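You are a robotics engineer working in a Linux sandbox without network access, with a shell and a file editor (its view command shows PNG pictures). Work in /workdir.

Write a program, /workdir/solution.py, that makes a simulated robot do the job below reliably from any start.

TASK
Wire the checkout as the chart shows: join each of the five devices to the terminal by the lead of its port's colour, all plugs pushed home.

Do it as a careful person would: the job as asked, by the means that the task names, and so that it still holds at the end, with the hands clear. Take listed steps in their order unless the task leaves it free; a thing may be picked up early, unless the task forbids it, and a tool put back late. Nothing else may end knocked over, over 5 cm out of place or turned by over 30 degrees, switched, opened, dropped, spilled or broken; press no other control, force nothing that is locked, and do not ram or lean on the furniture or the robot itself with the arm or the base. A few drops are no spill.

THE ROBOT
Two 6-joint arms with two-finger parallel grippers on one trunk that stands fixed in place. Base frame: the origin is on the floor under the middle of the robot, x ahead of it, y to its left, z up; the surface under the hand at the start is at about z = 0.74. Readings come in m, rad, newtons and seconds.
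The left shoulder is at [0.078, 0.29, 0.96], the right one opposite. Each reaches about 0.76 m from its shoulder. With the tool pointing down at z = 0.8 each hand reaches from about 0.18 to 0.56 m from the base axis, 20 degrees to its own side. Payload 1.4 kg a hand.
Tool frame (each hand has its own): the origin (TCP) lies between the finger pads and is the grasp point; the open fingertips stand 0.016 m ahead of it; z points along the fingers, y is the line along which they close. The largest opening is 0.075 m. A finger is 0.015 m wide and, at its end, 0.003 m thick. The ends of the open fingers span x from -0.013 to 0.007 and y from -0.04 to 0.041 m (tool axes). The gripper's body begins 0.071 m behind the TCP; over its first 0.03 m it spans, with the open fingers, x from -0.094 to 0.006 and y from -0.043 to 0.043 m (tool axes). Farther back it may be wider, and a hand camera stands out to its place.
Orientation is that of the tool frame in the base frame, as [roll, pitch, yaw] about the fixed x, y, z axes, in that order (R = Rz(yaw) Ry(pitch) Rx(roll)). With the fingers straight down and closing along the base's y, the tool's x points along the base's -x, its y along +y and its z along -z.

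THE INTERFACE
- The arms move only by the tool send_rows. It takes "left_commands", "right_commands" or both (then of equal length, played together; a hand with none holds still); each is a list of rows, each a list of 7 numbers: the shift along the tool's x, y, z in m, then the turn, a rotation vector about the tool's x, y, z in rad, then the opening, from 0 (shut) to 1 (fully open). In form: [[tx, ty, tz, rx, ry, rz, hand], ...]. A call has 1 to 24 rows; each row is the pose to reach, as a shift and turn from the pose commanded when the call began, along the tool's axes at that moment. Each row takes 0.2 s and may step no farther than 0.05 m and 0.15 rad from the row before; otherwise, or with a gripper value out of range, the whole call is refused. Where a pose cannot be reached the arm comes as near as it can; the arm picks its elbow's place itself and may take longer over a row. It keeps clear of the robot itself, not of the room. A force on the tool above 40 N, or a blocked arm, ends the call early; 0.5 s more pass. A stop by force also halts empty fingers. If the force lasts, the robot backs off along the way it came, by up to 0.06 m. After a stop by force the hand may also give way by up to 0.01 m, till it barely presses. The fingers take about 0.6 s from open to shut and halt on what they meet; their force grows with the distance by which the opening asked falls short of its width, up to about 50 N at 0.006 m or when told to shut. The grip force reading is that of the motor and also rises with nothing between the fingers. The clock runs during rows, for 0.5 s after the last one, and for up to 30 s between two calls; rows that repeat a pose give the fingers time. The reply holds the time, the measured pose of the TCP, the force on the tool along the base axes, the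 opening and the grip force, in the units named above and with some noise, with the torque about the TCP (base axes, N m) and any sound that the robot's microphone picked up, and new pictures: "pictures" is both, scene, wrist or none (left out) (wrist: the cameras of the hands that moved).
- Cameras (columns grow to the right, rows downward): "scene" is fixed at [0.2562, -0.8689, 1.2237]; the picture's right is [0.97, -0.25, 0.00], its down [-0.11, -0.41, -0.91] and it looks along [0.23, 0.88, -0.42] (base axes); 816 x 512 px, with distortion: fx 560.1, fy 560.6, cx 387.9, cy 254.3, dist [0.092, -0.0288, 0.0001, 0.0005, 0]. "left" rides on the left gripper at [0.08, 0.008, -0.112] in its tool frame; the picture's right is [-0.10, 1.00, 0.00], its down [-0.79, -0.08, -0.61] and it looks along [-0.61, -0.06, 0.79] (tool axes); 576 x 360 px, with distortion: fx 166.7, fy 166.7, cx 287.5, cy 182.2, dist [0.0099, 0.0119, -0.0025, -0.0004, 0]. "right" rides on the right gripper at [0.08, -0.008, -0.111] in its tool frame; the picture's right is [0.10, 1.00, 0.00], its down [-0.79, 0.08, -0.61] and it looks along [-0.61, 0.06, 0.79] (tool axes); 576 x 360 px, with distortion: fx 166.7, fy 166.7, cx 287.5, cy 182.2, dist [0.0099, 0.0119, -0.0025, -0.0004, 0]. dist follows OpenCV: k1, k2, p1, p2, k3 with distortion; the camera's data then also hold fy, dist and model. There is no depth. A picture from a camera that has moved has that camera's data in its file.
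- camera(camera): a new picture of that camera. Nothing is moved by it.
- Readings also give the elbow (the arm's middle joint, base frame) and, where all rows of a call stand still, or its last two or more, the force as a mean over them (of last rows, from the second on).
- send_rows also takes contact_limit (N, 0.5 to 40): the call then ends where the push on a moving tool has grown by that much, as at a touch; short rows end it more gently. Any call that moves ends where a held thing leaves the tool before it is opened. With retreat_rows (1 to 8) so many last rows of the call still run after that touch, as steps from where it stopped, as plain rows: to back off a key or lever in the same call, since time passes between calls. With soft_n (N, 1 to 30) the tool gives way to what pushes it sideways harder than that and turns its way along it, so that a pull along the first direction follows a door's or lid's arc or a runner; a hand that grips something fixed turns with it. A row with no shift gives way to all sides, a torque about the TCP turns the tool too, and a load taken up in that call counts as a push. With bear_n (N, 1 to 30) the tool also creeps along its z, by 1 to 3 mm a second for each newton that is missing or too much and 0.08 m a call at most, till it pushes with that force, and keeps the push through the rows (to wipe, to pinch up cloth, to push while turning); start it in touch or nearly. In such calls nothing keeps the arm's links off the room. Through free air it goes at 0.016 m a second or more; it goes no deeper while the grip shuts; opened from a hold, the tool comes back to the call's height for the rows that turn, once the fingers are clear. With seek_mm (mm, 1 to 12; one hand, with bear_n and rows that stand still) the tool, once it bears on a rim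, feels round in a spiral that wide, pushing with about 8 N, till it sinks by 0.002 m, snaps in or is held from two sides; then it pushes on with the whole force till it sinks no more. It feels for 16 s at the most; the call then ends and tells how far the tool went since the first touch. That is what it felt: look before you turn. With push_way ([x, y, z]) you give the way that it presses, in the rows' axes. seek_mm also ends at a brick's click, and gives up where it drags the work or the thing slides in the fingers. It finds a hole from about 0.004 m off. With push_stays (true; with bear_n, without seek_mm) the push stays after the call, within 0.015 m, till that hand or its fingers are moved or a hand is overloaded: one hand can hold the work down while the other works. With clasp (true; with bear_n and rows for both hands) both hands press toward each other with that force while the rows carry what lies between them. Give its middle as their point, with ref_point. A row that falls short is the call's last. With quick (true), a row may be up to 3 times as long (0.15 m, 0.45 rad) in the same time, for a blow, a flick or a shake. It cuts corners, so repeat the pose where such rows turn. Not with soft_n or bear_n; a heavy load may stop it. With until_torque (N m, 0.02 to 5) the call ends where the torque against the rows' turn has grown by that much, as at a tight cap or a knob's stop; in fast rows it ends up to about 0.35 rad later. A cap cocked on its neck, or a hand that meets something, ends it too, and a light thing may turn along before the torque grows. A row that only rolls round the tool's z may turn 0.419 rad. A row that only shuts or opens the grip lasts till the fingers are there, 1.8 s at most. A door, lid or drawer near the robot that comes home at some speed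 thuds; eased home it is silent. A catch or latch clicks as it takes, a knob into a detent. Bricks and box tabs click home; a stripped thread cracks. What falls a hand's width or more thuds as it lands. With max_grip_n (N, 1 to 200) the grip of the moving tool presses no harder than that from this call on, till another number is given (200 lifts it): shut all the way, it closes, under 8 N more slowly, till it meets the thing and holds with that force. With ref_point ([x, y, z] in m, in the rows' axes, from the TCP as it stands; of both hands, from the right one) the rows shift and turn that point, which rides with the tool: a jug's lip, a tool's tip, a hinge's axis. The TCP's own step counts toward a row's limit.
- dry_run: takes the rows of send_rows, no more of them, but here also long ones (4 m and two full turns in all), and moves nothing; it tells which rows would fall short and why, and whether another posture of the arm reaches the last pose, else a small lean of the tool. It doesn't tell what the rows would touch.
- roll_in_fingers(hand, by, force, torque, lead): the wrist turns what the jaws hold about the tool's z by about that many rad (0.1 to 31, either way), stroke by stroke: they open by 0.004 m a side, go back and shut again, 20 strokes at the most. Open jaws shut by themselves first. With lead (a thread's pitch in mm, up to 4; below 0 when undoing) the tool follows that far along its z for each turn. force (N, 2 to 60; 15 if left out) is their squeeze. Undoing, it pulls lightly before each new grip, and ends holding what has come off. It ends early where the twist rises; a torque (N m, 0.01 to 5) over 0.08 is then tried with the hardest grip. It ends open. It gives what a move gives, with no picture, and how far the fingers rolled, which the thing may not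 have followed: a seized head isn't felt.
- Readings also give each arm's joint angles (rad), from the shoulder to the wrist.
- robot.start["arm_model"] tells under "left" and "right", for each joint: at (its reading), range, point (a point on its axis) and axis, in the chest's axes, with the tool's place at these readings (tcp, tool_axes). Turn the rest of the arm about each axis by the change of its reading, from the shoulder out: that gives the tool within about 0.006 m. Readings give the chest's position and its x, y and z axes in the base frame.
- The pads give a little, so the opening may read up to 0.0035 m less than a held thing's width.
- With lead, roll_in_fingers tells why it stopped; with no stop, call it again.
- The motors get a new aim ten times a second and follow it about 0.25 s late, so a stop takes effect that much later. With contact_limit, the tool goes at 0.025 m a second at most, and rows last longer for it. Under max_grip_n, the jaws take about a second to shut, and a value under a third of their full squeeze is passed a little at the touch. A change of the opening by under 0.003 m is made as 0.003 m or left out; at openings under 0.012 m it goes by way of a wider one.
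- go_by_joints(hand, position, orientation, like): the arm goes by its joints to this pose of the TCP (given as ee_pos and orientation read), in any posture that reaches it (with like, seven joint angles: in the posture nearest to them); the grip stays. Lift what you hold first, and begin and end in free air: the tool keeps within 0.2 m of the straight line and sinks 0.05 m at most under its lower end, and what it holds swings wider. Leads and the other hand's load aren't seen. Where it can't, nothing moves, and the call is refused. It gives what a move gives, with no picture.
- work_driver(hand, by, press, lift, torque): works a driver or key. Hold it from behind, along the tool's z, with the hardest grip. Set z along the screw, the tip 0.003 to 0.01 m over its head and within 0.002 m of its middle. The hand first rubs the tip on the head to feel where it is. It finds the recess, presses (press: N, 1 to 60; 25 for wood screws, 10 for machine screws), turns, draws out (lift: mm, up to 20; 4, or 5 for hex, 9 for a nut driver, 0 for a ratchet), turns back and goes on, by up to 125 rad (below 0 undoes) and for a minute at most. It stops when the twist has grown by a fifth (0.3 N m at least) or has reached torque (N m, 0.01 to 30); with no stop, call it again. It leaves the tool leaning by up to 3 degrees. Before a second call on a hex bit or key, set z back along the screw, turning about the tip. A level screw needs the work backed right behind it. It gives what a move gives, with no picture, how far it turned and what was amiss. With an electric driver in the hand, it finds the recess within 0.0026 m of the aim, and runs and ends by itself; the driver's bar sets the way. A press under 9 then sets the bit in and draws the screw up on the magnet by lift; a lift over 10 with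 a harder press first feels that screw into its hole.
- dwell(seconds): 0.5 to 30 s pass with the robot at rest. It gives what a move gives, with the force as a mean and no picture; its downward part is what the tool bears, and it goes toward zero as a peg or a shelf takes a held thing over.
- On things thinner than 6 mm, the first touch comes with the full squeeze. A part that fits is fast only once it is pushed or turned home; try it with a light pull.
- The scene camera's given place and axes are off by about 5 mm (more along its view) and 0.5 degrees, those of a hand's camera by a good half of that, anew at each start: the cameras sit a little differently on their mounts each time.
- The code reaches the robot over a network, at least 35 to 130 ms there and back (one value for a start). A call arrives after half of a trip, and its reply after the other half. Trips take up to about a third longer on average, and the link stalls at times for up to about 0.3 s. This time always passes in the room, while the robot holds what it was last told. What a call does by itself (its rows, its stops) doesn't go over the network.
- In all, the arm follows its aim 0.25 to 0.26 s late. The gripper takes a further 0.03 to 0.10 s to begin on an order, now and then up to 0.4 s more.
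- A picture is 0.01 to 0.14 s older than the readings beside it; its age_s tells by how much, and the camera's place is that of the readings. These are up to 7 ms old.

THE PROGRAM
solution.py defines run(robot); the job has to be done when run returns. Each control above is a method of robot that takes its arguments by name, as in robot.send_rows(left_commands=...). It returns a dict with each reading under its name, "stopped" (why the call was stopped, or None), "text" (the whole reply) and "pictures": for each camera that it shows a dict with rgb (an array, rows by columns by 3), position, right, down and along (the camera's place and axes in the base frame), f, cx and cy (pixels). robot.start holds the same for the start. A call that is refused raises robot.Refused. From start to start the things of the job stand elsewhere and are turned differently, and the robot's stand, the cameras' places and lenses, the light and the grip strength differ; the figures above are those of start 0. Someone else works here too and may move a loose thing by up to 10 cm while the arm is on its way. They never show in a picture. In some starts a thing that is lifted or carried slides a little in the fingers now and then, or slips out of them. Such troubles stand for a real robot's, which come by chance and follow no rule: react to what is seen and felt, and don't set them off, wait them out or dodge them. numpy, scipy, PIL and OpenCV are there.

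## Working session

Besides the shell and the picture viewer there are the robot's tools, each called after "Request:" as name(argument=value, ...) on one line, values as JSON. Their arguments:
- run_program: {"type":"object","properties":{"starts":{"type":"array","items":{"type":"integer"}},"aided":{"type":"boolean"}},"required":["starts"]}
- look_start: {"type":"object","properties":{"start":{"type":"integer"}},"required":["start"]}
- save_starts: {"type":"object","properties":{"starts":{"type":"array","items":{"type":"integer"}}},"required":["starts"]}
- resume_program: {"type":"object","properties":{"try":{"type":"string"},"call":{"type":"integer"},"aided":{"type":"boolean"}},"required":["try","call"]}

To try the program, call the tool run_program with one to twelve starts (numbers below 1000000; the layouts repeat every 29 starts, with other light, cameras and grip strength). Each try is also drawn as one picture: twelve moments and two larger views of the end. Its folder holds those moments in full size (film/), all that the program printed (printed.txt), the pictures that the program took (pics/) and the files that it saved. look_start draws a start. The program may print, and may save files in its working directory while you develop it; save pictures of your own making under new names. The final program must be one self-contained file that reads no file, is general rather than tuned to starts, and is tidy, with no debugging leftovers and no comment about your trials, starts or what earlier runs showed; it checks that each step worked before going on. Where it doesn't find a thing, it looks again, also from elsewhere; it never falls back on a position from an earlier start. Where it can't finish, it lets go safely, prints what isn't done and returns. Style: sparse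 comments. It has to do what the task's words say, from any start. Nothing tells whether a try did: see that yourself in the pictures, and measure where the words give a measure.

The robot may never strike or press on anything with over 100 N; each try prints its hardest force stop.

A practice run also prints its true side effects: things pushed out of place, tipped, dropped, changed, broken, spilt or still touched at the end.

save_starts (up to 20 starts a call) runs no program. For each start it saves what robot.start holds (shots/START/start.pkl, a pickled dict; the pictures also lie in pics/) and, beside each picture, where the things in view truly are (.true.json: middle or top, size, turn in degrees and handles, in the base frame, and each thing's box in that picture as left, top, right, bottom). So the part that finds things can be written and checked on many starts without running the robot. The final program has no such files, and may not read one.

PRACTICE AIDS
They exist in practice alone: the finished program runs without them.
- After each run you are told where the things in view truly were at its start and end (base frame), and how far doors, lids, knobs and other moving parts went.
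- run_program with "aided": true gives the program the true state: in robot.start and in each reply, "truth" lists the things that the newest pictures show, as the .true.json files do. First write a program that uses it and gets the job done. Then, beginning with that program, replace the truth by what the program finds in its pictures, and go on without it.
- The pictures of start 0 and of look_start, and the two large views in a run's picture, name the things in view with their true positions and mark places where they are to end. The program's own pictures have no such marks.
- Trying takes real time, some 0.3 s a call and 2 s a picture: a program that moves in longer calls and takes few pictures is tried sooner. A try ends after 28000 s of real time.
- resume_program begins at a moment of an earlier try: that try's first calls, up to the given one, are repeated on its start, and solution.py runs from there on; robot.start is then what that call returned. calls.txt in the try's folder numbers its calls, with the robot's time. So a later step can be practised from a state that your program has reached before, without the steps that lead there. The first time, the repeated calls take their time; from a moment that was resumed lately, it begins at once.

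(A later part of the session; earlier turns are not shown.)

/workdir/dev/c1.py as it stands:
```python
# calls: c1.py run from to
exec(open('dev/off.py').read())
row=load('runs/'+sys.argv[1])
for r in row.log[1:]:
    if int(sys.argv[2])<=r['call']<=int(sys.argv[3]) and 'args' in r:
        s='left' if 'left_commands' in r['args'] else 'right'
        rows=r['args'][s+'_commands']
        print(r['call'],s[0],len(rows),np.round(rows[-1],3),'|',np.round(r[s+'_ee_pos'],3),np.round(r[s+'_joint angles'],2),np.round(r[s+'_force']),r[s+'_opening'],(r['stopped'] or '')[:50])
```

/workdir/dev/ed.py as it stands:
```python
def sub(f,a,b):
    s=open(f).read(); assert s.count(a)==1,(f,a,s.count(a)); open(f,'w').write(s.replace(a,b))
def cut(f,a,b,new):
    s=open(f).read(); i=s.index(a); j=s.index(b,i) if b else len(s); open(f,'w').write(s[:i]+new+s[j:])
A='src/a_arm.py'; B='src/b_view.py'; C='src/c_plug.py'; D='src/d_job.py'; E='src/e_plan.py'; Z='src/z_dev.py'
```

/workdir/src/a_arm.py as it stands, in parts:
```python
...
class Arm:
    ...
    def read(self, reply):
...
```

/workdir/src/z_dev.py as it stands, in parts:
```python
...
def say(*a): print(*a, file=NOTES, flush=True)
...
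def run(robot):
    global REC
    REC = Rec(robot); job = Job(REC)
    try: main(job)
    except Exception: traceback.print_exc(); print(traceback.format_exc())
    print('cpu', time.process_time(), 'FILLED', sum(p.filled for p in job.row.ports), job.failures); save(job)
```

Request:
run_program(starts=[6,8,9,10,11,12,13,14,7,24], aided=true)

```text
start 6: the program ran to its end; ended at 764 s after 638 calls; force stops 0; side effects: none; picture: runs/024_start6/film.png
truly, at the start (base frame, m): blue lead middle [0.397, 0.137, 0.743]; blue plug middle [0.441, 0.185, 0.748], turned -98.0 degrees; blue plug middle [0.426, 0.078, 0.748], turned -98.0 degrees; red lead middle [0.404, -0.024, 0.744]; red plug middle [0.439, 0.031, 0.748], turned -90.0 degrees; red plug middle [0.439, -0.078, 0.748], turned -89.0 degrees; green lead middle [0.458, 0.317, 0.743]; green plug middle [0.517, 0.341, 0.748], turned -124.0 degrees; green plug middle [0.456, 0.252, 0.748], turned -124.0 degrees; yellow lead middle [0.344, -0.328, 0.743]; yellow plug middle [0.353, -0.264, 0.748], turned -65.0 degrees; yellow plug middle [0.398, -0.362, 0.748], turned -65.0 degrees; white lead middle [0.315, -0.069, 0.743]; white plug middle [0.332, -0.006, 0.748], turned -71.0 degrees; white plug middle [0.368, -0.108, 0.748], turned -71.0 degrees
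truly, at the end (base frame, m): blue lead middle [0.464, 0.14, 0.766]; blue plug middle [0.511, 0.244, 0.774], turned -90.0 degrees; blue plug middle [0.511, 0.036, 0.774], turned -90.0 degrees; red lead middle [0.474, 0.105, 0.761]; red plug middle [0.509, 0.143, 0.774], turned -90.0 degrees; red plug middle [0.509, 0.072, 0.774], turned -90.0 degrees; green lead middle [0.471, -0.089, 0.761]; green plug middle [0.509, -0.036, 0.774], turned -90.0 degrees; green plug middle [0.509, -0.145, 0.774], turned -90.0 degrees; yellow lead middle [0.461, -0.113, 0.765]; yellow plug middle [0.509, 0.0, 0.774], turned -90.0 degrees; yellow plug middle [0.509, -0.225, 0.774], turned -90.0 degrees; white lead middle [0.461, -0.189, 0.767]; white plug middle [0.511, -0.072, 0.774], turned -90.0 degrees; white plug middle [0.511, -0.305, 0.774], turned -90.0 degrees; orange t-shirt middle [0.461, -0.558, 0.766], its own corners (two of the hem, then the upper outer ends) [[0.468, -0.54, 0.741], [0.41, -0.574, 0.741], [0.374, -0.596, 0.745], [0.534, -0.492, 0.741]], the middle of its top edge [0.346, -0.558, 0.741], 24% lying open
cpu 35.422875836 FILLED 10 {'red': 0, 'blue': 0, 'green': 0, 'yellow': 1, 'white': 0}

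start 8: the program ran to its end; ended at 1326 s after 1136 calls; force stops 0; side effects: pos green lead is still touched; picture: runs/024_start8/film.png
truly, at the start (base frame, m): blue lead middle [0.456, 0.136, 0.743]; blue plug middle [0.495, 0.189, 0.748], turned -92.0 degrees; blue plug middle [0.491, 0.081, 0.748], turned -92.0 degrees; red lead middle [0.42, -0.018, 0.743]; red plug middle [0.458, 0.034, 0.748], turned -93.0 degrees; red plug middle [0.452, -0.074, 0.748], turned -93.0 degrees; green lead middle [0.37, 0.283, 0.743]; green plug middle [0.392, 0.343, 0.748], turned -77.0 degrees; green plug middle [0.416, 0.238, 0.748], turned -77.0 degrees; yellow lead middle [0.384, -0.33, 0.743]; yellow plug middle [0.437, -0.293, 0.748], turned -113.0 degrees; yellow plug middle [0.395, -0.393, 0.748], turned -113.0 degrees; white lead middle [0.379, -0.169, 0.743]; white plug middle [0.435, -0.137, 0.748], turned -116.0 degrees; white plug middle [0.388, -0.234, 0.748], turned -116.0 degrees
truly, at the end (base frame, m): blue lead middle [0.464, 0.14, 0.766]; blue plug middle [0.511, 0.245, 0.774], turned -90.0 degrees; blue plug middle [0.511, 0.036, 0.774], turned -90.0 degrees; red lead middle [0.474, 0.105, 0.761]; red plug middle [0.509, 0.143, 0.774], turned -90.0 degrees; red plug middle [0.509, 0.072, 0.774], turned -90.0 degrees; green lead middle [0.321, 0.217, 0.743]; green plug middle [0.363, 0.287, 0.748], turned -87.0 degrees; green plug middle [0.341, 0.132, 0.749], turned -111.0 degrees; yellow lead middle [0.46, -0.115, 0.766]; yellow plug middle [0.509, -0.001, 0.774], turned -88.0 degrees; yellow plug middle [0.509, -0.225, 0.775], turned -90.0 degrees; white lead middle [0.461, -0.189, 0.767]; white plug middle [0.511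, -0.072, 0.774], turned -90.0 degrees; white plug middle [0.511, -0.305, 0.774], turned -90.0 degrees
 ~~~~~~~~~~~~^^
Refused: row 1 steps farther than a row can; nothing moved

During handling of the above exception, another exception occurred:

Traceback (most recent call last):
  File "solution.py", line 1430, in run
    try: main(job)
         ~~~~^^^^^
  File "solution.py", line 1433, in main
    def main(job): job.work()
                   ~~~~~~~~^^
  File "solution.py", line 1371, in work
    self.stow(arm)
    ~~~~~~~~~^^^^^
  File "solution.py", line 825, in stow
    arm.move(np.r_[start[:2], 0.88], axes)
    ~~~~~~~~^^^^^^^^^^^^^^^^^^^^^^^^^^^^^^
  File "solution.py", line 211, in move
    self.play_out(commands)
    ~~~~~~~~~~~~~^^^^^^^^^^
  File "solution.py", line 229, in play_out
    reply = self.send(rows[i:i + 24])
  File "solution.py", line 192, in send
    raise Trouble(f"a move was refused: {refusal}")
<run_path>.Trouble: a move was refused: row 1 steps farther than a row can; nothing moved
Traceback (most recent call last):
  File "solution.py", line 190, in send
    reply = self.robot.send_rows(**{self.name + "_commands": rows}, **options)
  File "solution.py", line 1386, in send_rows
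    r = s.robot.send_rows(**k); s.n += 1; r['call'] = s.n; r['args'] = k; LOG.append(r); s.last = r
Refused: row 1 steps farther than a row can; nothing moved

During handling of the above exception, another exception occurred:

Traceback (most recent call last):
  File "solution.py", line 1430, in run
    try: main(job)
         ~~~~^^^^^
  File "solution.py", line 1433, in main
    def main(job): job.work()
                   ~~~~~~~~^^
  File "solution.py", line 1371, in work
    self.stow(arm)
    ~~~~~~~~~^^^^^
  File "solution.py", line 825, in stow
    arm.move(np.r_[start[:2], 0.88], axes)
    ~~~~~~~~^^^^^^^^^^^^^^^^^^^^^^^^^^^^^^
  File "solution.py", line 211, in move
    self.play_out(commands)
    ~~~~~~~~~~~~~^^^^^^^^^^
  File "solution.py", line 229, in play_out
    reply = self.send(rows[i:i + 24])
  File "solution.py", line 192, in send
    raise Trouble(f"a move was refused: {refusal}")
<run_path>.Trouble: a move was refused: row 1 steps farther than a row can; nothing moved

cpu 71.69206647 FILLED 8 {'red': 0, 'blue': 0, 'green': 10, 'yellow': 0, 'white': 0}

start 9: the program ran to its end; ended at 1490 s after 1170 calls; force stops 0; side effects: none; picture: runs/024_start9/film.png
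truly, at the start (base frame, m): blue lead middle [0.429, 0.148, 0.743]; blue plug middle [0.486, 0.179, 0.748], turned -117.0 degrees; blue plug middle [0.437, 0.083, 0.748], turned -117.0 degrees; red lead middle [0.427, -0.029, 0.743]; red plug middle [0.45, 0.031, 0.748], turned -79.0 degrees; red plug middle [0.472, -0.075, 0.748], turned -78.0 degrees; green lead middle [0.501, 0.363, 0.743]; green plug middle [0.559, 0.389, 0.748], turned -124.0 degrees; green plug middle [0.499, 0.299, 0.748], turned -124.0 degrees; yellow lead middle [0.35, -0.33, 0.743]; yellow plug middle [0.358, -0.266, 0.748], turned -65.0 degrees; yellow plug middle [0.404, -0.364, 0.748], turned -65.0 degrees; white lead middle [0.405, -0.21, 0.743]; white plug middle [0.404, -0.145, 0.748], turned -55.0 degrees; white plug middle [0.466, -0.234, 0.748], turned -55.0 degrees; orange t-shirt middle [0.461, -0.558, 0.766], its own corners (two of the hem, then the upper outer ends) [[0.468, -0.54, 0.741], [0.41, -0.574, 0.741], [0.374, -0.596, 0.745], [0.534, -0.492, 0.741]], the middle of its top edge [0.346, -0.558, 0.741], 24% lying open
truly, at the end (base frame, m): blue lead middle [0.464, 0.141, 0.767]; blue plug middle [0.511, 0.245, 0.774], turned -89.0 degrees; blue plug middle [0.511, 0.036, 0.774], turned -91.0 degrees; red lead middle [0.473, 0.107, 0.763]; red plug middle [0.509, 0.143, 0.774], turned -92.0 degrees; red plug middle [0.509, 0.072, 0.775], turned -91.0 degrees; green lead middle [0.366, -0.146, 0.747]; green plug middle [0.444, -0.059, 0.748], turned -43.0 degrees; green plug middle [0.376, -0.172, 0.749], turned -90.0 degrees; yellow lead middle [0.457, -0.109, 0.771]; yellow plug middle [0.509, 0.0, 0.774], turned -90.0 degrees; yellow plug middle [0.509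, -0.225, 0.774], turned -92.0 degrees; white lead middle [0.435, -0.173, 0.767]; white plug middle [0.511, -0.073, 0.774], turned -89.0 degrees; white plug middle [0.51, -0.305, 0.774], turned -90.0 degrees; orange t-shirt middle [0.461, -0.558, 0.766], its own corners (two of the hem, then the upper outer ends) [[0.468, -0.54, 0.741], [0.41, -0.574, 0.741], [0.374, -0.596, 0.745], [0.534, -0.492, 0.741]], the middle of its top edge [0.346, -0.558, 0.741], 24% lying open
A look at the counter failed: the left arm fell short
A look at the counter failed: the left arm was stopped: stopped in row 3 (left hand): the arm was blocked; the commanded pose is now the measured one
cpu 77.983863268 FILLED 8 {'red': 0, 'blue': 0, 'green': 8, 'yellow': 0, 'white': 2}

start 10: the program ran to its end; ended at 746 s after 614 calls; force stops 0; side effects: none; picture: runs/024_start10/film.png
truly, at the start (base frame, m): blue lead middle [0.32, 0.24, 0.743]; blue plug middle [0.368, 0.284, 0.748], turned -103.0 degrees; blue plug middle [0.344, 0.179, 0.748], turned -103.0 degrees; red lead middle [0.367, 0.082, 0.743]; red plug middle [0.408, 0.131, 0.748], turned -97.0 degrees; red plug middle [0.395, 0.024, 0.748], turned -97.0 degrees; green lead middle [0.379, 0.423, 0.743]; green plug middle [0.397, 0.484, 0.748], turned -74.0 degrees; green plug middle [0.427, 0.38, 0.748], turned -74.0 degrees; yellow lead middle [0.371, -0.232, 0.743]; yellow plug middle [0.384, -0.169, 0.748], turned -69.0 degrees; yellow plug middle [0.423, -0.27, 0.748], turned -69.0 degrees; white lead middle [0.379, -0.071, 0.743]; white plug middle [0.416, -0.018, 0.748], turned -90.0 degrees; white plug middle [0.416, -0.126, 0.748], turned -90.0 degrees; orange t-shirt middle [0.411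, -0.458, 0.766], its own corners (two of the hem, then the upper outer ends) [[0.419, -0.44, 0.741], [0.36, -0.474, 0.741], [0.324, -0.496, 0.745], [0.484, -0.392, 0.741]], the middle of its top edge [0.296, -0.458, 0.741], 24% lying open
truly, at the end (base frame, m): blue lead middle [0.414, 0.241, 0.765]; blue plug middle [0.461, 0.345, 0.774], turned -90.0 degrees; blue plug middle [0.461, 0.136, 0.774], turned -91.0 degrees; red lead middle [0.424, 0.206, 0.761]; red plug middle [0.459, 0.243, 0.774], turned -90.0 degrees; red plug middle [0.459, 0.172, 0.773], turned -90.0 degrees; green lead middle [0.421, 0.012, 0.761]; green plug middle [0.459, 0.064, 0.775], turned -90.0 degrees; green plug middle [0.459, -0.045, 0.774], turned -90.0 degrees; yellow lead middle [0.412, -0.013, 0.766]; yellow plug middle [0.459, 0.099, 0.774], turned -89.0 degrees; yellow plug middle [0.459, -0.125, 0.774], turned -91.0 degrees; white lead middle [0.411, -0.089, 0.767]; white plug middle [0.461, 0.028, 0.774], turned -89.0 degrees; white plug middle [0.461, -0.205, 0.774], turned -90.0 degrees; orange t-shirt middle [0.411, -0.458, 0.766], its own corners (two of the hem, then the upper outer ends) [[0.419, -0.44, 0.741], [0.36, -0.474, 0.741], [0.324, -0.496, 0.745], [0.484, -0.392, 0.741]], the middle of its top edge [0.296, -0.458, 0.741], 24% lying open
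cpu 29.412530368 FILLED 10 {'red': 0, 'blue': 0, 'green': 0, 'yellow': 0, 'white': 0}

start 11: the program ran to its end; ended at 1767 s after 1341 calls; force stops 0; side effects: none; picture: runs/024_start11/film.png
truly, at the start (base frame, m): blue lead middle [0.423, 0.228, 0.743]; blue plug middle [0.453, 0.286, 0.748], turned -84.0 degrees; blue plug middle [0.465, 0.178, 0.748], turned -84.0 degrees; red lead middle [0.411, 0.072, 0.743]; red plug middle [0.445, 0.127, 0.748], turned -88.0 degrees; red plug middle [0.448, 0.019, 0.748], turned -88.0 degrees; green lead middle [0.467, 0.413, 0.743]; green plug middle [0.511, 0.459, 0.748], turned -101.0 degrees; green plug middle [0.491, 0.353, 0.748], turned -101.0 degrees; yellow lead middle [0.427, -0.226, 0.743]; yellow plug middle [0.469, -0.178, 0.748], turned -98.0 degrees; yellow plug middle [0.453, -0.285, 0.748], turned -98.0 degrees; white lead middle [0.396, -0.086, 0.743]; white plug middle [0.431, -0.031, 0.748], turned -88.0 degrees; white plug middle [0.435, -0.139, 0.748], turned -88.0 degrees
truly, at the end (base frame, m): blue lead middle [0.464, 0.241, 0.766]; blue plug middle [0.511, 0.345, 0.774], turned -90.0 degrees; blue plug middle [0.511, 0.136, 0.774], turned -90.0 degrees; red lead middle [0.474, 0.206, 0.761]; red plug middle [0.509, 0.243, 0.774], turned -90.0 degrees; red plug middle [0.509, 0.172, 0.774], turned -90.0 degrees; green lead middle [0.471, 0.006, 0.757]; green plug middle [0.509, 0.064, 0.774], turned -90.0 degrees; green plug middle [0.509, -0.045, 0.774], turned -90.0 degrees; yellow lead middle [0.462, -0.011, 0.764]; yellow plug middle [0.509, 0.099, 0.774], turned -89.0 degrees; yellow plug middle [0.509, -0.125, 0.774], turned -91.0 degrees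; white lead middle [0.416, -0.061, 0.75]; white plug middle [0.437, -0.006, 0.75], turned -143.0 degrees; white plug middle [0.439, -0.13, 0.749], turned -51.0 degrees; orange t-shirt middle [0.461, -0.458, 0.766], its own corners (two of the hem, then the upper outer ends) [[0.469, -0.44, 0.741], [0.41, -0.474, 0.741], [0.374, -0.496, 0.745], [0.534, -0.392, 0.741]], the middle of its top edge [0.346, -0.458, 0.741], 24% lying open
cpu 75.310404346 FILLED 8 {'red': 0, 'blue': 0, 'green': 0, 'yellow': 1, 'white': 9}

start 12: the program ran to its end; ended at 682 s after 565 calls; force stops 0; side effects: none; picture: runs/024_start12/film.png
truly, at the start (base frame, m): blue lead middle [0.396, 0.137, 0.743]; blue plug middle [0.437, 0.188, 0.748], turned -94.0 degrees; blue plug middle [0.429, 0.081, 0.748], turned -94.0 degrees; red lead middle [0.432, -0.016, 0.743]; red plug middle [0.473, 0.034, 0.748], turned -96.0 degrees; red plug middle [0.461, -0.074, 0.748], turned -96.0 degrees; green lead middle [0.344, 0.297, 0.743]; green plug middle [0.389, 0.342, 0.748], turned -102.0 degrees; green plug middle [0.366, 0.236, 0.748], turned -102.0 degrees; yellow lead middle [0.34, -0.245, 0.743]; yellow plug middle [0.347, -0.181, 0.748], turned -64.0 degrees; yellow plug middle [0.394, -0.279, 0.748], turned -64.0 degrees; white lead middle [0.4, -0.18, 0.744]; white plug middle [0.428, -0.118, 0.748], turned -81.0 degrees; white plug middle [0.447, -0.226, 0.748], turned -75.0 degrees
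truly, at the end (base frame, m): blue lead middle [0.464, 0.14, 0.766]; blue plug middle [0.511, 0.245, 0.774], turned -90.0 degrees; blue plug middle [0.511, 0.036, 0.774], turned -90.0 degrees; red lead middle [0.474, 0.105, 0.761]; red plug middle [0.509, 0.143, 0.774], turned -90.0 degrees; red plug middle [0.509, 0.072, 0.774], turned -90.0 degrees; green lead middle [0.471, -0.089, 0.761]; green plug middle [0.509, -0.036, 0.774], turned -90.0 degrees; green plug middle [0.509, -0.145, 0.774], turned -90.0 degrees; yellow lead middle [0.461, -0.113, 0.765]; yellow plug middle [0.509, 0.0, 0.774], turned -90.0 degrees; yellow plug middle [0.509, -0.225, 0.774], turned -90.0 degrees; white lead middle [0.461, -0.189, 0.767]; white plug middle [0.511, -0.072, 0.774], turned -90.0 degrees; white plug middle [0.511, -0.305, 0.774], turned -90.0 degrees; orange t-shirt middle [0.461, -0.558, 0.766], its own corners (two of the hem, then the upper outer ends) [[0.468, -0.54, 0.741], [0.41, -0.574, 0.741], [0.374, -0.596, 0.745], [0.534, -0.492, 0.741]], the middle of its top edge [0.346, -0.558, 0.741], 24% lying open
cpu 31.616133109 FILLED 10 {'red': 0, 'blue': 0, 'green': 0, 'yellow': 0, 'white': 0}

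start 13: the program ran to its end; ended at 1238 s after 937 calls; force stops 0; side effects: none; picture: runs/024_start13/film.png
truly, at the start (base frame, m): blue lead middle [0.415, 0.144, 0.743]; blue plug middle [0.46, 0.191, 0.748], turned -99.0 degrees; blue plug middle [0.442, 0.085, 0.748], turned -99.0 degrees; red lead middle [0.408, -0.031, 0.743]; red plug middle [0.432, 0.028, 0.748], turned -79.0 degrees; red plug middle [0.452, -0.078, 0.748], turned -79.0 degrees; green lead middle [0.326, 0.232, 0.743]; green plug middle [0.367, 0.281, 0.748], turned -97.0 degrees; green plug middle [0.354, 0.174, 0.748], turned -97.0 degrees; yellow lead middle [0.464, -0.404, 0.743]; yellow plug middle [0.459, -0.34, 0.748], turned -53.0 degrees; yellow plug middle [0.524, -0.427, 0.748], turned -53.0 degrees; white lead middle [0.417, -0.177, 0.743]; white plug middle [0.471, -0.141, 0.748], turned -111.0 degrees; white plug middle [0.432, -0.241, 0.748], turned -111.0 degrees
truly, at the end (base frame, m): blue lead middle [0.478, 0.145, 0.771]; blue plug middle [0.511, 0.245, 0.774], turned -90.0 degrees; blue plug middle [0.51, 0.037, 0.774], turned -94.0 degrees; red lead middle [0.474, 0.101, 0.761]; red plug middle [0.509, 0.143, 0.774], turned -89.0 degrees; red plug middle [0.509, 0.072, 0.774], turned -90.0 degrees; green lead middle [0.456, -0.071, 0.783]; green plug middle [0.509, -0.145, 0.774], turned -90.0 degrees; green plug middle [0.509, -0.036, 0.774], turned -90.0 degrees; yellow lead middle [0.459, -0.112, 0.759]; yellow plug middle [0.508, -0.001, 0.773], turned -88.0 degrees; yellow plug middle [0.509, -0.225, 0.774], turned -91.0 degrees; white lead middle [0.466, -0.185, 0.766]; white plug middle [0.511, -0.072, 0.774], turned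 -90.0 degrees; white plug middle [0.511, -0.305, 0.774], turned -90.0 degrees; orange t-shirt middle [0.461, -0.558, 0.766], its own corners (two of the hem, then the upper outer ends) [[0.468, -0.54, 0.741], [0.41, -0.574, 0.741], [0.374, -0.596, 0.745], [0.534, -0.492, 0.741]], the middle of its top edge [0.346, -0.558, 0.741], 24% lying open
cpu 67.453807751 FILLED 10 {'red': 0, 'blue': 0, 'green': 2, 'yellow': 0, 'white': 4}

start 14: the program ran to its end; ended at 750 s after 591 calls; force stops 0; side effects: none; picture: runs/024_start14/film.png
truly, at the start (base frame, m): blue lead middle [0.41, 0.116, 0.743]; blue plug middle [0.421, 0.18, 0.748], turned -66.0 degrees; blue plug middle [0.465, 0.082, 0.748], turned -66.0 degrees; red lead middle [0.382, -0.019, 0.743]; red plug middle [0.417, 0.035, 0.748], turned -90.0 degrees; red plug middle [0.416, -0.073, 0.748], turned -90.0 degrees; green lead middle [0.444, 0.328, 0.743]; green plug middle [0.469, 0.387, 0.748], turned -81.0 degrees; green plug middle [0.487, 0.28, 0.748], turned -80.0 degrees; yellow lead middle [0.395, -0.324, 0.743]; yellow plug middle [0.433, -0.273, 0.748], turned -94.0 degrees; yellow plug middle [0.425, -0.381, 0.748], turned -94.0 degrees; white lead middle [0.402, -0.176, 0.743]; white plug middle [0.443, -0.125, 0.748], turned -94.0 degrees; white plug middle [0.436, -0.233, 0.748], turned -94.0 degrees
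truly, at the end (base frame, m): blue lead middle [0.464, 0.14, 0.766]; blue plug middle [0.511, 0.244, 0.774], turned -89.0 degrees; blue plug middle [0.511, 0.036, 0.774], turned -90.0 degrees; red lead middle [0.474, 0.105, 0.761]; red plug middle [0.509, 0.143, 0.774], turned -90.0 degrees; red plug middle [0.509, 0.072, 0.774], turned -90.0 degrees; green lead middle [0.471, -0.089, 0.761]; green plug middle [0.509, -0.036, 0.774], turned -90.0 degrees; green plug middle [0.509, -0.145, 0.774], turned -90.0 degrees; yellow lead middle [0.461, -0.113, 0.765]; yellow plug middle [0.509, -0.001, 0.774], turned -90.0 degrees; yellow plug middle [0.509, -0.225, 0.774], turned -90.0 degrees; white lead middle [0.461, -0.189, 0.767]; white plug middle [0.511, -0.072, 0.774], turned -89.0 degrees; white plug middle [0.511, -0.305, 0.774], turned -90.0 degrees; orange t-shirt middle [0.461, -0.558, 0.766], its own corners (two of the hem, then the upper outer ends) [[0.468, -0.54, 0.741], [0.41, -0.574, 0.741], [0.374, -0.596, 0.745], [0.534, -0.492, 0.741]], the middle of its top edge [0.346, -0.558, 0.741], 24% lying open
cpu 35.428382371 FILLED 10 {'red': 0, 'blue': 0, 'green': 0, 'yellow': 0, 'white': 0}

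start 7: the program ran to its end; ended at 341 s after 235 calls; force stops 0; side effects: none; picture: runs/024_start7/film.png
truly, at the start (base frame, m): blue lead middle [0.284, 0.407, 0.743]; blue plug middle [0.28, 0.472, 0.748], turned -52.0 degrees; blue plug middle [0.346, 0.386, 0.748], turned -52.0 degrees; red lead middle [0.401, 0.29, 0.743]; red plug middle [0.386, 0.353, 0.748], turned -44.0 degrees; red plug middle [0.464, 0.279, 0.748], turned -43.0 degrees; green lead middle [0.147, 0.518, 0.743]; green plug middle [0.164, 0.58, 0.748], turned -72.0 degrees; green plug middle [0.197, 0.477, 0.748], turned -72.0 degrees; yellow lead middle [0.678, 0.075, 0.743]; yellow plug middle [0.632, 0.12, 0.748], turned -13.0 degrees; yellow plug middle [0.738, 0.1, 0.748], turned -9.0 degrees; white lead middle [0.53, 0.177, 0.743]; white plug middle [0.509, 0.238, 0.748], turned -37.0 degrees; white plug middle [0.596, 0.173, 0.748], turned -37.0 degrees; wiring chart middle [0.624, 0.553, 0.873], turned -48.0 degrees
truly, at the end (base frame, m): blue lead middle [0.284, 0.407, 0.743]; blue plug middle [0.28, 0.472, 0.748], turned -52.0 degrees; blue plug middle [0.346, 0.386, 0.748], turned -52.0 degrees; red lead middle [0.326, 0.262, 0.744]; red plug middle [0.353, 0.256, 0.748], turned -162.0 degrees; red plug middle [0.34, 0.253, 0.763], turned -49.0 degrees; green lead middle [0.147, 0.518, 0.743]; green plug middle [0.164, 0.58, 0.748], turned -72.0 degrees; green plug middle [0.197, 0.477, 0.748], turned -72.0 degrees; yellow lead middle [0.678, 0.075, 0.743]; yellow plug middle [0.632, 0.12, 0.748], turned -13.0 degrees; yellow plug middle [0.738, 0.1, 0.748], turned -9.0 degrees; white lead middle [0.414, 0.13, 0.743]; white plug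 middle [0.395, 0.176, 0.748], turned -43.0 degrees; white plug middle [0.464, 0.156, 0.748], turned 0.0 degrees
        ~~~~~~~~~~~~^^
Refused: row 1 steps farther than a row can; nothing moved

During handling of the above exception, another exception occurred:

Traceback (most recent call last):
  File "solution.py", line 1430, in run
    try: main(job)
         ~~~~^^^^^
  File "solution.py", line 1433, in main
    def main(job): job.work()
                   ~~~~~~~~^^
  File "solution.py", line 1371, in work
    self.stow(arm)
    ~~~~~~~~~^^^^^
  File "solution.py", line 826, in stow
    arm.move(rest, hand_axes(0.0, 0.35))
    ~~~~~~~~^^^^^^^^^^^^^^^^^^^^^^^^^^^^
  File "solution.py", line 211, in move
    self.play_out(commands)
    ~~~~~~~~~~~~~^^^^^^^^^^
  File "solution.py", line 229, in play_out
    reply = self.send(rows[i:i + 24])
  File "solution.py", line 192, in send
    raise Trouble(f"a move was refused: {refusal}")
<run_path>.Trouble: a move was refused: row 1 steps farther than a row can; nothing moved
Traceback (most recent call last):
  File "solution.py", line 190, in send
    reply = self.robot.send_rows(**{self.name + "_commands": rows}, **options)
  File "solution.py", line 1386, in send_rows
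    r = s.robot.send_rows(**k); s.n += 1; r['call'] = s.n; r['args'] = k; LOG.append(r); s.last = r
Refused: row 1 steps farther than a row can; nothing moved

During handling of the above exception, another exception occurred:

Traceback (most recent call last):
  File "solution.py", line 1430, in run
    try: main(job)
         ~~~~^^^^^
  File "solution.py", line 1433, in main
    def main(job): job.work()
                   ~~~~~~~~^^
  File "solution.py", line 1371, in work
    self.stow(arm)
    ~~~~~~~~~^^^^^
  File "solution.py", line 826, in stow
    arm.move(rest, hand_axes(0.0, 0.35))
    ~~~~~~~~^^^^^^^^^^^^^^^^^^^^^^^^^^^^
  File "solution.py", line 211, in move
    self.play_out(commands)
    ~~~~~~~~~~~~~^^^^^^^^^^
  File "solution.py", line 229, in play_out
    reply = self.send(rows[i:i + 24])
  File "solution.py", line 192, in send
    raise Trouble(f"a move was refused: {refusal}")
<run_path>.Trouble: a move was refused: row 1 steps farther than a row can; nothing moved

cpu 413.442835393 FILLED 0 {'red': 0, 'blue': 4, 'green': 0, 'yellow': 2, 'white': 4}

start 24: the program ran to its end; ended at 299 s after 162 calls; force stops 0; side effects: none; picture: runs/024_start24/film.png
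truly, at the start (base frame, m): blue lead middle [0.251, 0.365, 0.743]; blue plug middle [0.243, 0.429, 0.748], turned -49.0 degrees; blue plug middle [0.314, 0.348, 0.748], turned -49.0 degrees; red lead middle [0.331, 0.223, 0.743]; red plug middle [0.305, 0.283, 0.748], turned -34.0 degrees; red plug middle [0.395, 0.223, 0.748], turned -34.0 degrees; green lead middle [0.122, 0.524, 0.743]; green plug middle [0.102, 0.585, 0.748], turned -39.0 degrees; green plug middle [0.186, 0.517, 0.748], turned -39.0 degrees; yellow lead middle [0.481, -0.008, 0.743]; yellow plug middle [0.499, 0.053, 0.748], turned -74.0 degrees; yellow plug middle [0.528, -0.051, 0.748], turned -74.0 degrees; white lead middle [0.483, 0.141, 0.743]; white plug middle [0.454, 0.199, 0.748], turned -29.0 degrees; white plug middle [0.549, 0.147, 0.748], turned -29.0 degrees; wiring chart middle [0.584, 0.541, 0.873], turned -46.0 degrees
truly, at the end (base frame, m): blue lead middle [0.28, 0.295, 0.748]; blue plug middle [0.267, 0.355, 0.748], turned -46.0 degrees; blue plug middle [0.347, 0.286, 0.75], turned -44.0 degrees; red lead middle [0.297, 0.184, 0.743]; red plug middle [0.265, 0.247, 0.748], turned -20.0 degrees; red plug middle [0.358, 0.162, 0.748], turned -61.0 degrees; green lead middle [0.122, 0.524, 0.743]; green plug middle [0.102, 0.585, 0.748], turned -39.0 degrees; green plug middle [0.186, 0.517, 0.748], turned -39.0 degrees; yellow lead middle [0.481, -0.008, 0.743]; yellow plug middle [0.499, 0.053, 0.748], turned -74.0 degrees; yellow plug middle [0.528, -0.051, 0.748], turned -74.0 degrees; white lead middle [0.456, 0.081, 0.745]; white plug middle [0.429, 0.101, 0.751], turned -23.0 degrees; white plug middle [0.5, 0.147, 0.748], turned 24.0 degrees; wiring chart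 middle [0.584, 0.541, 0.873], turned -46.0 degrees
A look at the counter failed: the left arm fell short
A look at the counter failed: the left arm fell short
A look at the counter failed: the left arm fell short
A look at the counter failed: the left arm fell short
cpu 684.357887001 FILLED 0 {'red': 2, 'blue': 4, 'green': 0, 'yellow': 0, 'white': 4}
```

```bash
cd /workdir; python3 - <<'E'
exec(open('dev/ed.py').read())
sub(Z,"except Exception: traceback.print_exc(); print(traceback.format_exc())","except Exception as e: say(traceback.format_exc()); print('CRASH', repr(e)[:100])")
E
cat > dev/ev.sh <<'E'
#!/bin/bash
# events of a run: ev.sh run [from] [to]
f=runs/$1/notes.txt; [ -f $f ] || f=runs/$1/printed.txt
grep -E "====|  end|TROUBLE|slid|pop|STOPPED" $f | grep -v "^ " | awk -v a=${2:-0} -v b=${3:-99999} '$1>=a && $1<=b' | sed -E 's/array//; s/stopped in row//; s/the commanded pos.*//; s/ t [0-9.]+$//; s/ +/ /g; s/\.[0-9]?([] ,])/\1/g; s/\[ /[/g; s/==== //' | cut -c1-110
E
dev/ev.sh 024_start8 400
```

```text
434 end [2 -3 -7] [-0 1 0] [500 -3 768] -89 89
452 end [9 -0 0] [0 2 -0] [509 0 775] -90 88
457 wire yellow [-129 131] -71 right 0 0 -> -225.8
472 slid moved [4 0 -1] [-0 -5 0] tip [3 0 1] score 0.79 from tcp [14 1 -12] pitch 5.4
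488 end [6 0 1] [0 1 0] [500 -225 778] -90 89
505 end [9 -0 0] [0 2 -0] [509 -225 775] -90 88
508 shift green [259 142 ] 0 left 0 0 -> (([230, 160 ]), 29)
537 shift green [230 158] 0 left 0 0 -> (([230, 160 ]), 29)
563 shift green [231 159] 0 left 0 0 -> (([230, 160 ]), 29)
590 shift green [231 158] 2 left 0 0 -> (([230, 160 ]), 29)
616 shift green [231 158] 5 left 0 0 -> (([230, 160 ]), 29)
642 shift green [230 160] 0 left 0 0 -> (([230, 160 ]), 29)
668 shift green [231 158 ] 3 left 0 0 -> (([230, 160 ]), 29)
694 shift green [230 157] 3 left 0 0 -> (([230, 160 ]), 29)
720 shift green [231 159] 3 left 0 0 -> (([230, 160 ]), 29)
746 shift green [230 158] 2 left 0 0 -> (([230, 160 ]), 29)
772 shift green [230 161] 3 left 0 0 -> (([230, 160 ]), 29)
801 shift green [230 156] 7 left 0 0 -> (([230, 160 ]), 29)
827 shift green [230 159] 3 left 0 0 -> (([230, 160 ]), 29)
853 shift green [230 158 ] 2 left 0 0 -> (([230, 160 ]), 29)
881 shift green [229 157] 2 left 0 0 -> (([230, 160 ]), 29)
910 shift green [231 159] 4 left 0 0 -> (([230, 160 ]), 29)
936 shift green [230 158] 5 left 0 0 -> (([230, 160 ]), 29)
962 shift green [229 158] 4 left 0 0 -> (([230, 160 ]), 29)
988 shift green [229 158] 6 left 0 0 -> (([230, 160 ]), 29)
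1014 shift green [230 157] 6 left 0 0 -> (([230, 160 ]), 29)
1043 shift green [230 156] 4 left 0 0 -> (([230, 160 ]), 29)
1069 wire green [230 157] 9 right 0.72 0 -> -146.4
1084 TROUBLE a move was refused: row 1 steps farther than a row can; nothing moved
1084 TROUBLE no green plug was found within reach
1084 TROUBLE a move was refused: row 1 steps farther than a row can; nothing moved
1084 TROUBLE no green plug was found within reach
1084 TROUBLE a move was refused: row 1 steps farther than a row can; nothing moved
1084 TROUBLE no green plug was found within reach
1084 TROUBLE a move was refused: row 1 steps farther than a row can; nothing moved
1084 TROUBLE no green plug was found within reach
1084 TROUBLE a move was refused: row 1 steps farther than a row can; nothing moved
1084 TROUBLE no green plug was found within reach
```

```bash
cd /workdir; python3 dev/c1.py 024_start8 1070 1084 | cut -c1-150; sed -n '/^108[0-4]/p' runs/024_start8/notes.txt | head -8 | cut -c1-150
```

```text
1070 l 4 [ 0.04   0.039 -0.085 -0.011 -0.344  0.013  0.   ] | [0.333 0.341 0.973] [-0.16 -0.13  0.    1.97  0.96  1.5  -0.22] [ 3. -1.  1.] 0.0 
1071 r 17 [-0.004  0.54   0.159 -0.015 -0.296 -0.155  0.427] | [0.36  0.208 0.846] [1.13 1.25 0.   0.44 1.04 2.1  0.82] [3. 6. 1.] 0.0319 
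1072 r 1 [ 0.025  0.006  0.018  0.009 -0.001 -0.011  0.427] | [0.35  0.211 0.821] [1.16 1.26 0.   0.53 0.96 2.12 0.83] [-0. -4.  1.] 0.0319 
1073 r 1 [0.    0.    0.    0.    0.    0.    0.427] | [0.35  0.212 0.818] [1.16 1.26 0.   0.54 0.95 2.12 0.83] [2. 2. 1.] 0.0319 
1074 r 1 [ 0.013  0.012  0.029 -0.022 -0.005  0.     0.427] | [0.353 0.22  0.785] [1.16 1.36 0.   0.46 0.92 2.12 0.83] [ -6. -13.   1.] 0.0319 
1075 r 1 [0.    0.    0.    0.    0.    0.    0.427] | [0.354 0.221 0.786] [1.16 1.36 0.   0.46 0.91 2.12 0.83] [-2. -7. -0.] 0.0319 
1076 r 1 [-0.     0.004  0.007 -0.015 -0.008  0.015  0.427] | [0.357 0.226 0.782] [1.15 1.4  0.   0.4  0.92 2.11 0.82] [-3. -6.  1.] 0.0319 
1077 r 1 [ 0.003 -0.     0.007 -0.001 -0.003  0.008  0.427] | [0.359 0.23  0.777] [1.15 1.41 0.   0.41 0.88 2.1  0.82] [-3. -8.  1.] 0.0319 
1078 r 1 [ 0.005 -0.004  0.007  0.01   0.004 -0.     0.427] | [0.36  0.229 0.769] [1.15 1.42 0.   0.42 0.86 2.11 0.82] [2. 7. 0.] 0.0319 
1079 r 1 [ 0.003 -0.002  0.004  0.007  0.001  0.001  0.427] | [0.359 0.225 0.758] [1.15 1.4  0.   0.5  0.81 2.11 0.83] [-3. -8.  1.] 0.0322 
1080 r 1 [-0.001 -0.003 -0.002  0.001 -0.002  0.004  0.427] | [0.359 0.225 0.759] [1.15 1.37 0.   0.56 0.78 2.11 0.82] [ 4. 14. -2.] 0.0322 
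1081 r 1 [ 0.002 -0.007 -0.003  0.006  0.002  0.     0.427] | [0.357 0.219 0.758] [1.15 1.32 0.   0.67 0.72 2.11 0.83] [ 4. 13. -2.] 0.0322 
1082 r 1 [ 0.008 -0.014 -0.006  0.002  0.    -0.005  0.427] | [0.352 0.201 0.758] [1.14 1.2  0.   0.9  0.61 2.11 0.83] [ 3. 10. -1.] 0.0319 
1083 r 2 [ 0.025 -0.039 -0.016 -0.005 -0.001 -0.     0.427] | [0.333 0.159 0.757] [1.14 0.99 0.   1.34 0.38 2.11 0.83] [ 5. 10. -3.] 0.0322 
1084 r 4 [ 0.075 -0.117 -0.042  0.001  0.005 -0.007  0.427] | [0.318 0.126 0.756] [1.14 0.87 0.   1.58 0.26 2.11 0.83] [ 3.  7. -2.] 0.0322 
1084 trouble a move was refused: row 1 steps farther than a row can; nothing moved
1084 TROUBLE a move was refused: row 1 steps farther than a row can; nothing moved
1084 plugs r: b: g: y: w:
1084 plugs r: b: g: y: w:
1084 plugs r: b: g: y: w:
1084 plugs r: b: g: y: w:
1084 plugs r: b: g: y: w:
1084 plugs r: b: g: y: w:
```

```bash
cd /workdir; dev/ev.sh 024_start9 | grep -v "^[0-9]* end \[\(9\|1[0-9]\) " | cut -c1-95
```

```text
63 shift red [-74 53] 10 right 0 0 -> (([-27, 144 ]), 0)
94 wire white [-146 121] 33 right 0 0 -> -72.4
109 slid moved [-1 -0 2] [-0 -10 0] tip [-1 0 7] score 0.52 from tcp [9 0 -9] pitch 11.2
131 wire white [-195 66] -23 right 0 0 -> -304.3
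184 STOPPED 10 (right hand): the arm was blocked; 
201 STOPPED 10 (right hand): the arm was blocked; 
217 STOPPED 11 (right hand): the arm was blocked; 
218 end [2 -0 -3] [-0 4 0 ] [498 -306 772] -90 82
234 TROUBLE the white plug did not go in
246 wire white [-210 119 ] -43 right 0 0 -> -304.4
262 slid moved [-6 -0 2] [0 1 0] tip [-6 0 1] score 0.75 from tcp [6 0 -10] pitch -1.8
275 TROUBLE the white plug is askew in the fingers
287 wire white [-209 116] -41 right 0 0 -> -304.4
320 end [5 -0 2] [-0 2 -0] [497 -305 779] -91 88
337 STOPPED 10 (right hand): the arm was blocked; 
357 shift red [39 92] -50 left 0 0 -> (([-27, 80 ]), 0)
385 wire blue [179 40] -27 left 0 0 -> 244.5
421 wire blue [98 84] -42 left 0 0 -> 35.7
460 shift red [-128 123] -35 right 0 0 -> (([-123, 160 ]), 0)
492 shift red [-34 107] -30 left 0 0 -> (([36, 128 ]), 0)
523 wire red [38 130 ] 0 left 0 0 -> 142.3
564 wire red [30 110 ] -58 left 0 0 -> 71.4
606 wire yellow [-267 165] 26 right 0 0 -> -0.8
650 shift yellow [-129 136] -73 left 0 0 -> (([-139, 128 ]), 0)
678 wire yellow [-133 114] -64 right 0 0 -> -225.5
709 end [4 1 4] [0 2 0] [500 -224 780] -90 88
727 STOPPED 10 (right hand): the arm was blocked; 
728 end [5 0 1] [0 3 -0] [505 -225 776] -90 86
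761 wire green [297 25] -33 left 0.72 0 -> -145.4
782 TROUBLE the left arm fell short
785 STOPPED 3 (left hand): the arm was blocked; 
789 wire green [171 166] 4 right 0 0 -> -145.4
811 slid moved [-5 -0 7] [0 3 0 ] tip [-6 -0 5] score 0.77 from tcp [-0 0 -7] pitch -2.8
826 TROUBLE the green plug is askew in the fingers
838 wire green [-65 153] 27 right 0 0 -> -145.4
855 slid moved [-5 -0 3] [0 -0 0] tip [-5 -0 3] score 0.74 from tcp [5 -0 -7] pitch 1.0
872 end [-1 -0 -2] [-0 1 -0] [500 -145 770] -90 88
893 wire green [-253 65] -27 right 0 0 -> -36.2
911 slid moved [-8 -1 0] [0 -7 -0] tip [-9 -1 4] score 0.65 from tcp [-2 -0 -12] pitch 6.7
920 TROUBLE the right arm fell short
941 TROUBLE no green plug was found within reach
972 wire green [-145 14] 0 right 0 0 -> -145.5
986 ['heard: pop']
1011 wire green [-154 224] 40 right 0 0 -> -145.5
1029 slid moved [0 -0 1] [0 11 -0] tip [-0 -1 -4 ] score 0.53 from tcp [3 0 -8 ] pitch -11.4
1041 TROUBLE the green plug is askew in the fingers
1044 wire green [-203 123] 9 right 0 0 -> -145.5
1059 slid moved [-3 -1 0 ] [0 4 0] tip [-3 -1 -1] score 0.39 from tcp [8 -0 -12] pitch -3.6
1076 STOPPED 10 (right hand): the arm was blocked; 
1093 STOPPED 10 (right hand): the arm was blocked; 
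1108 end [4 -0 5] [-0 1 0 ] [499 -146 780] -90 86
1139 TROUBLE the green plug did not go in
1142 wire green [-60 82] 46 right 0 0 -> -36.3
1153 TROUBLE the fingers did not get round the green plug
1155 wire green [-63 82] 46 right 0 0 -> -36.3
1168 TROUBLE the fingers did not get round the green plug
```

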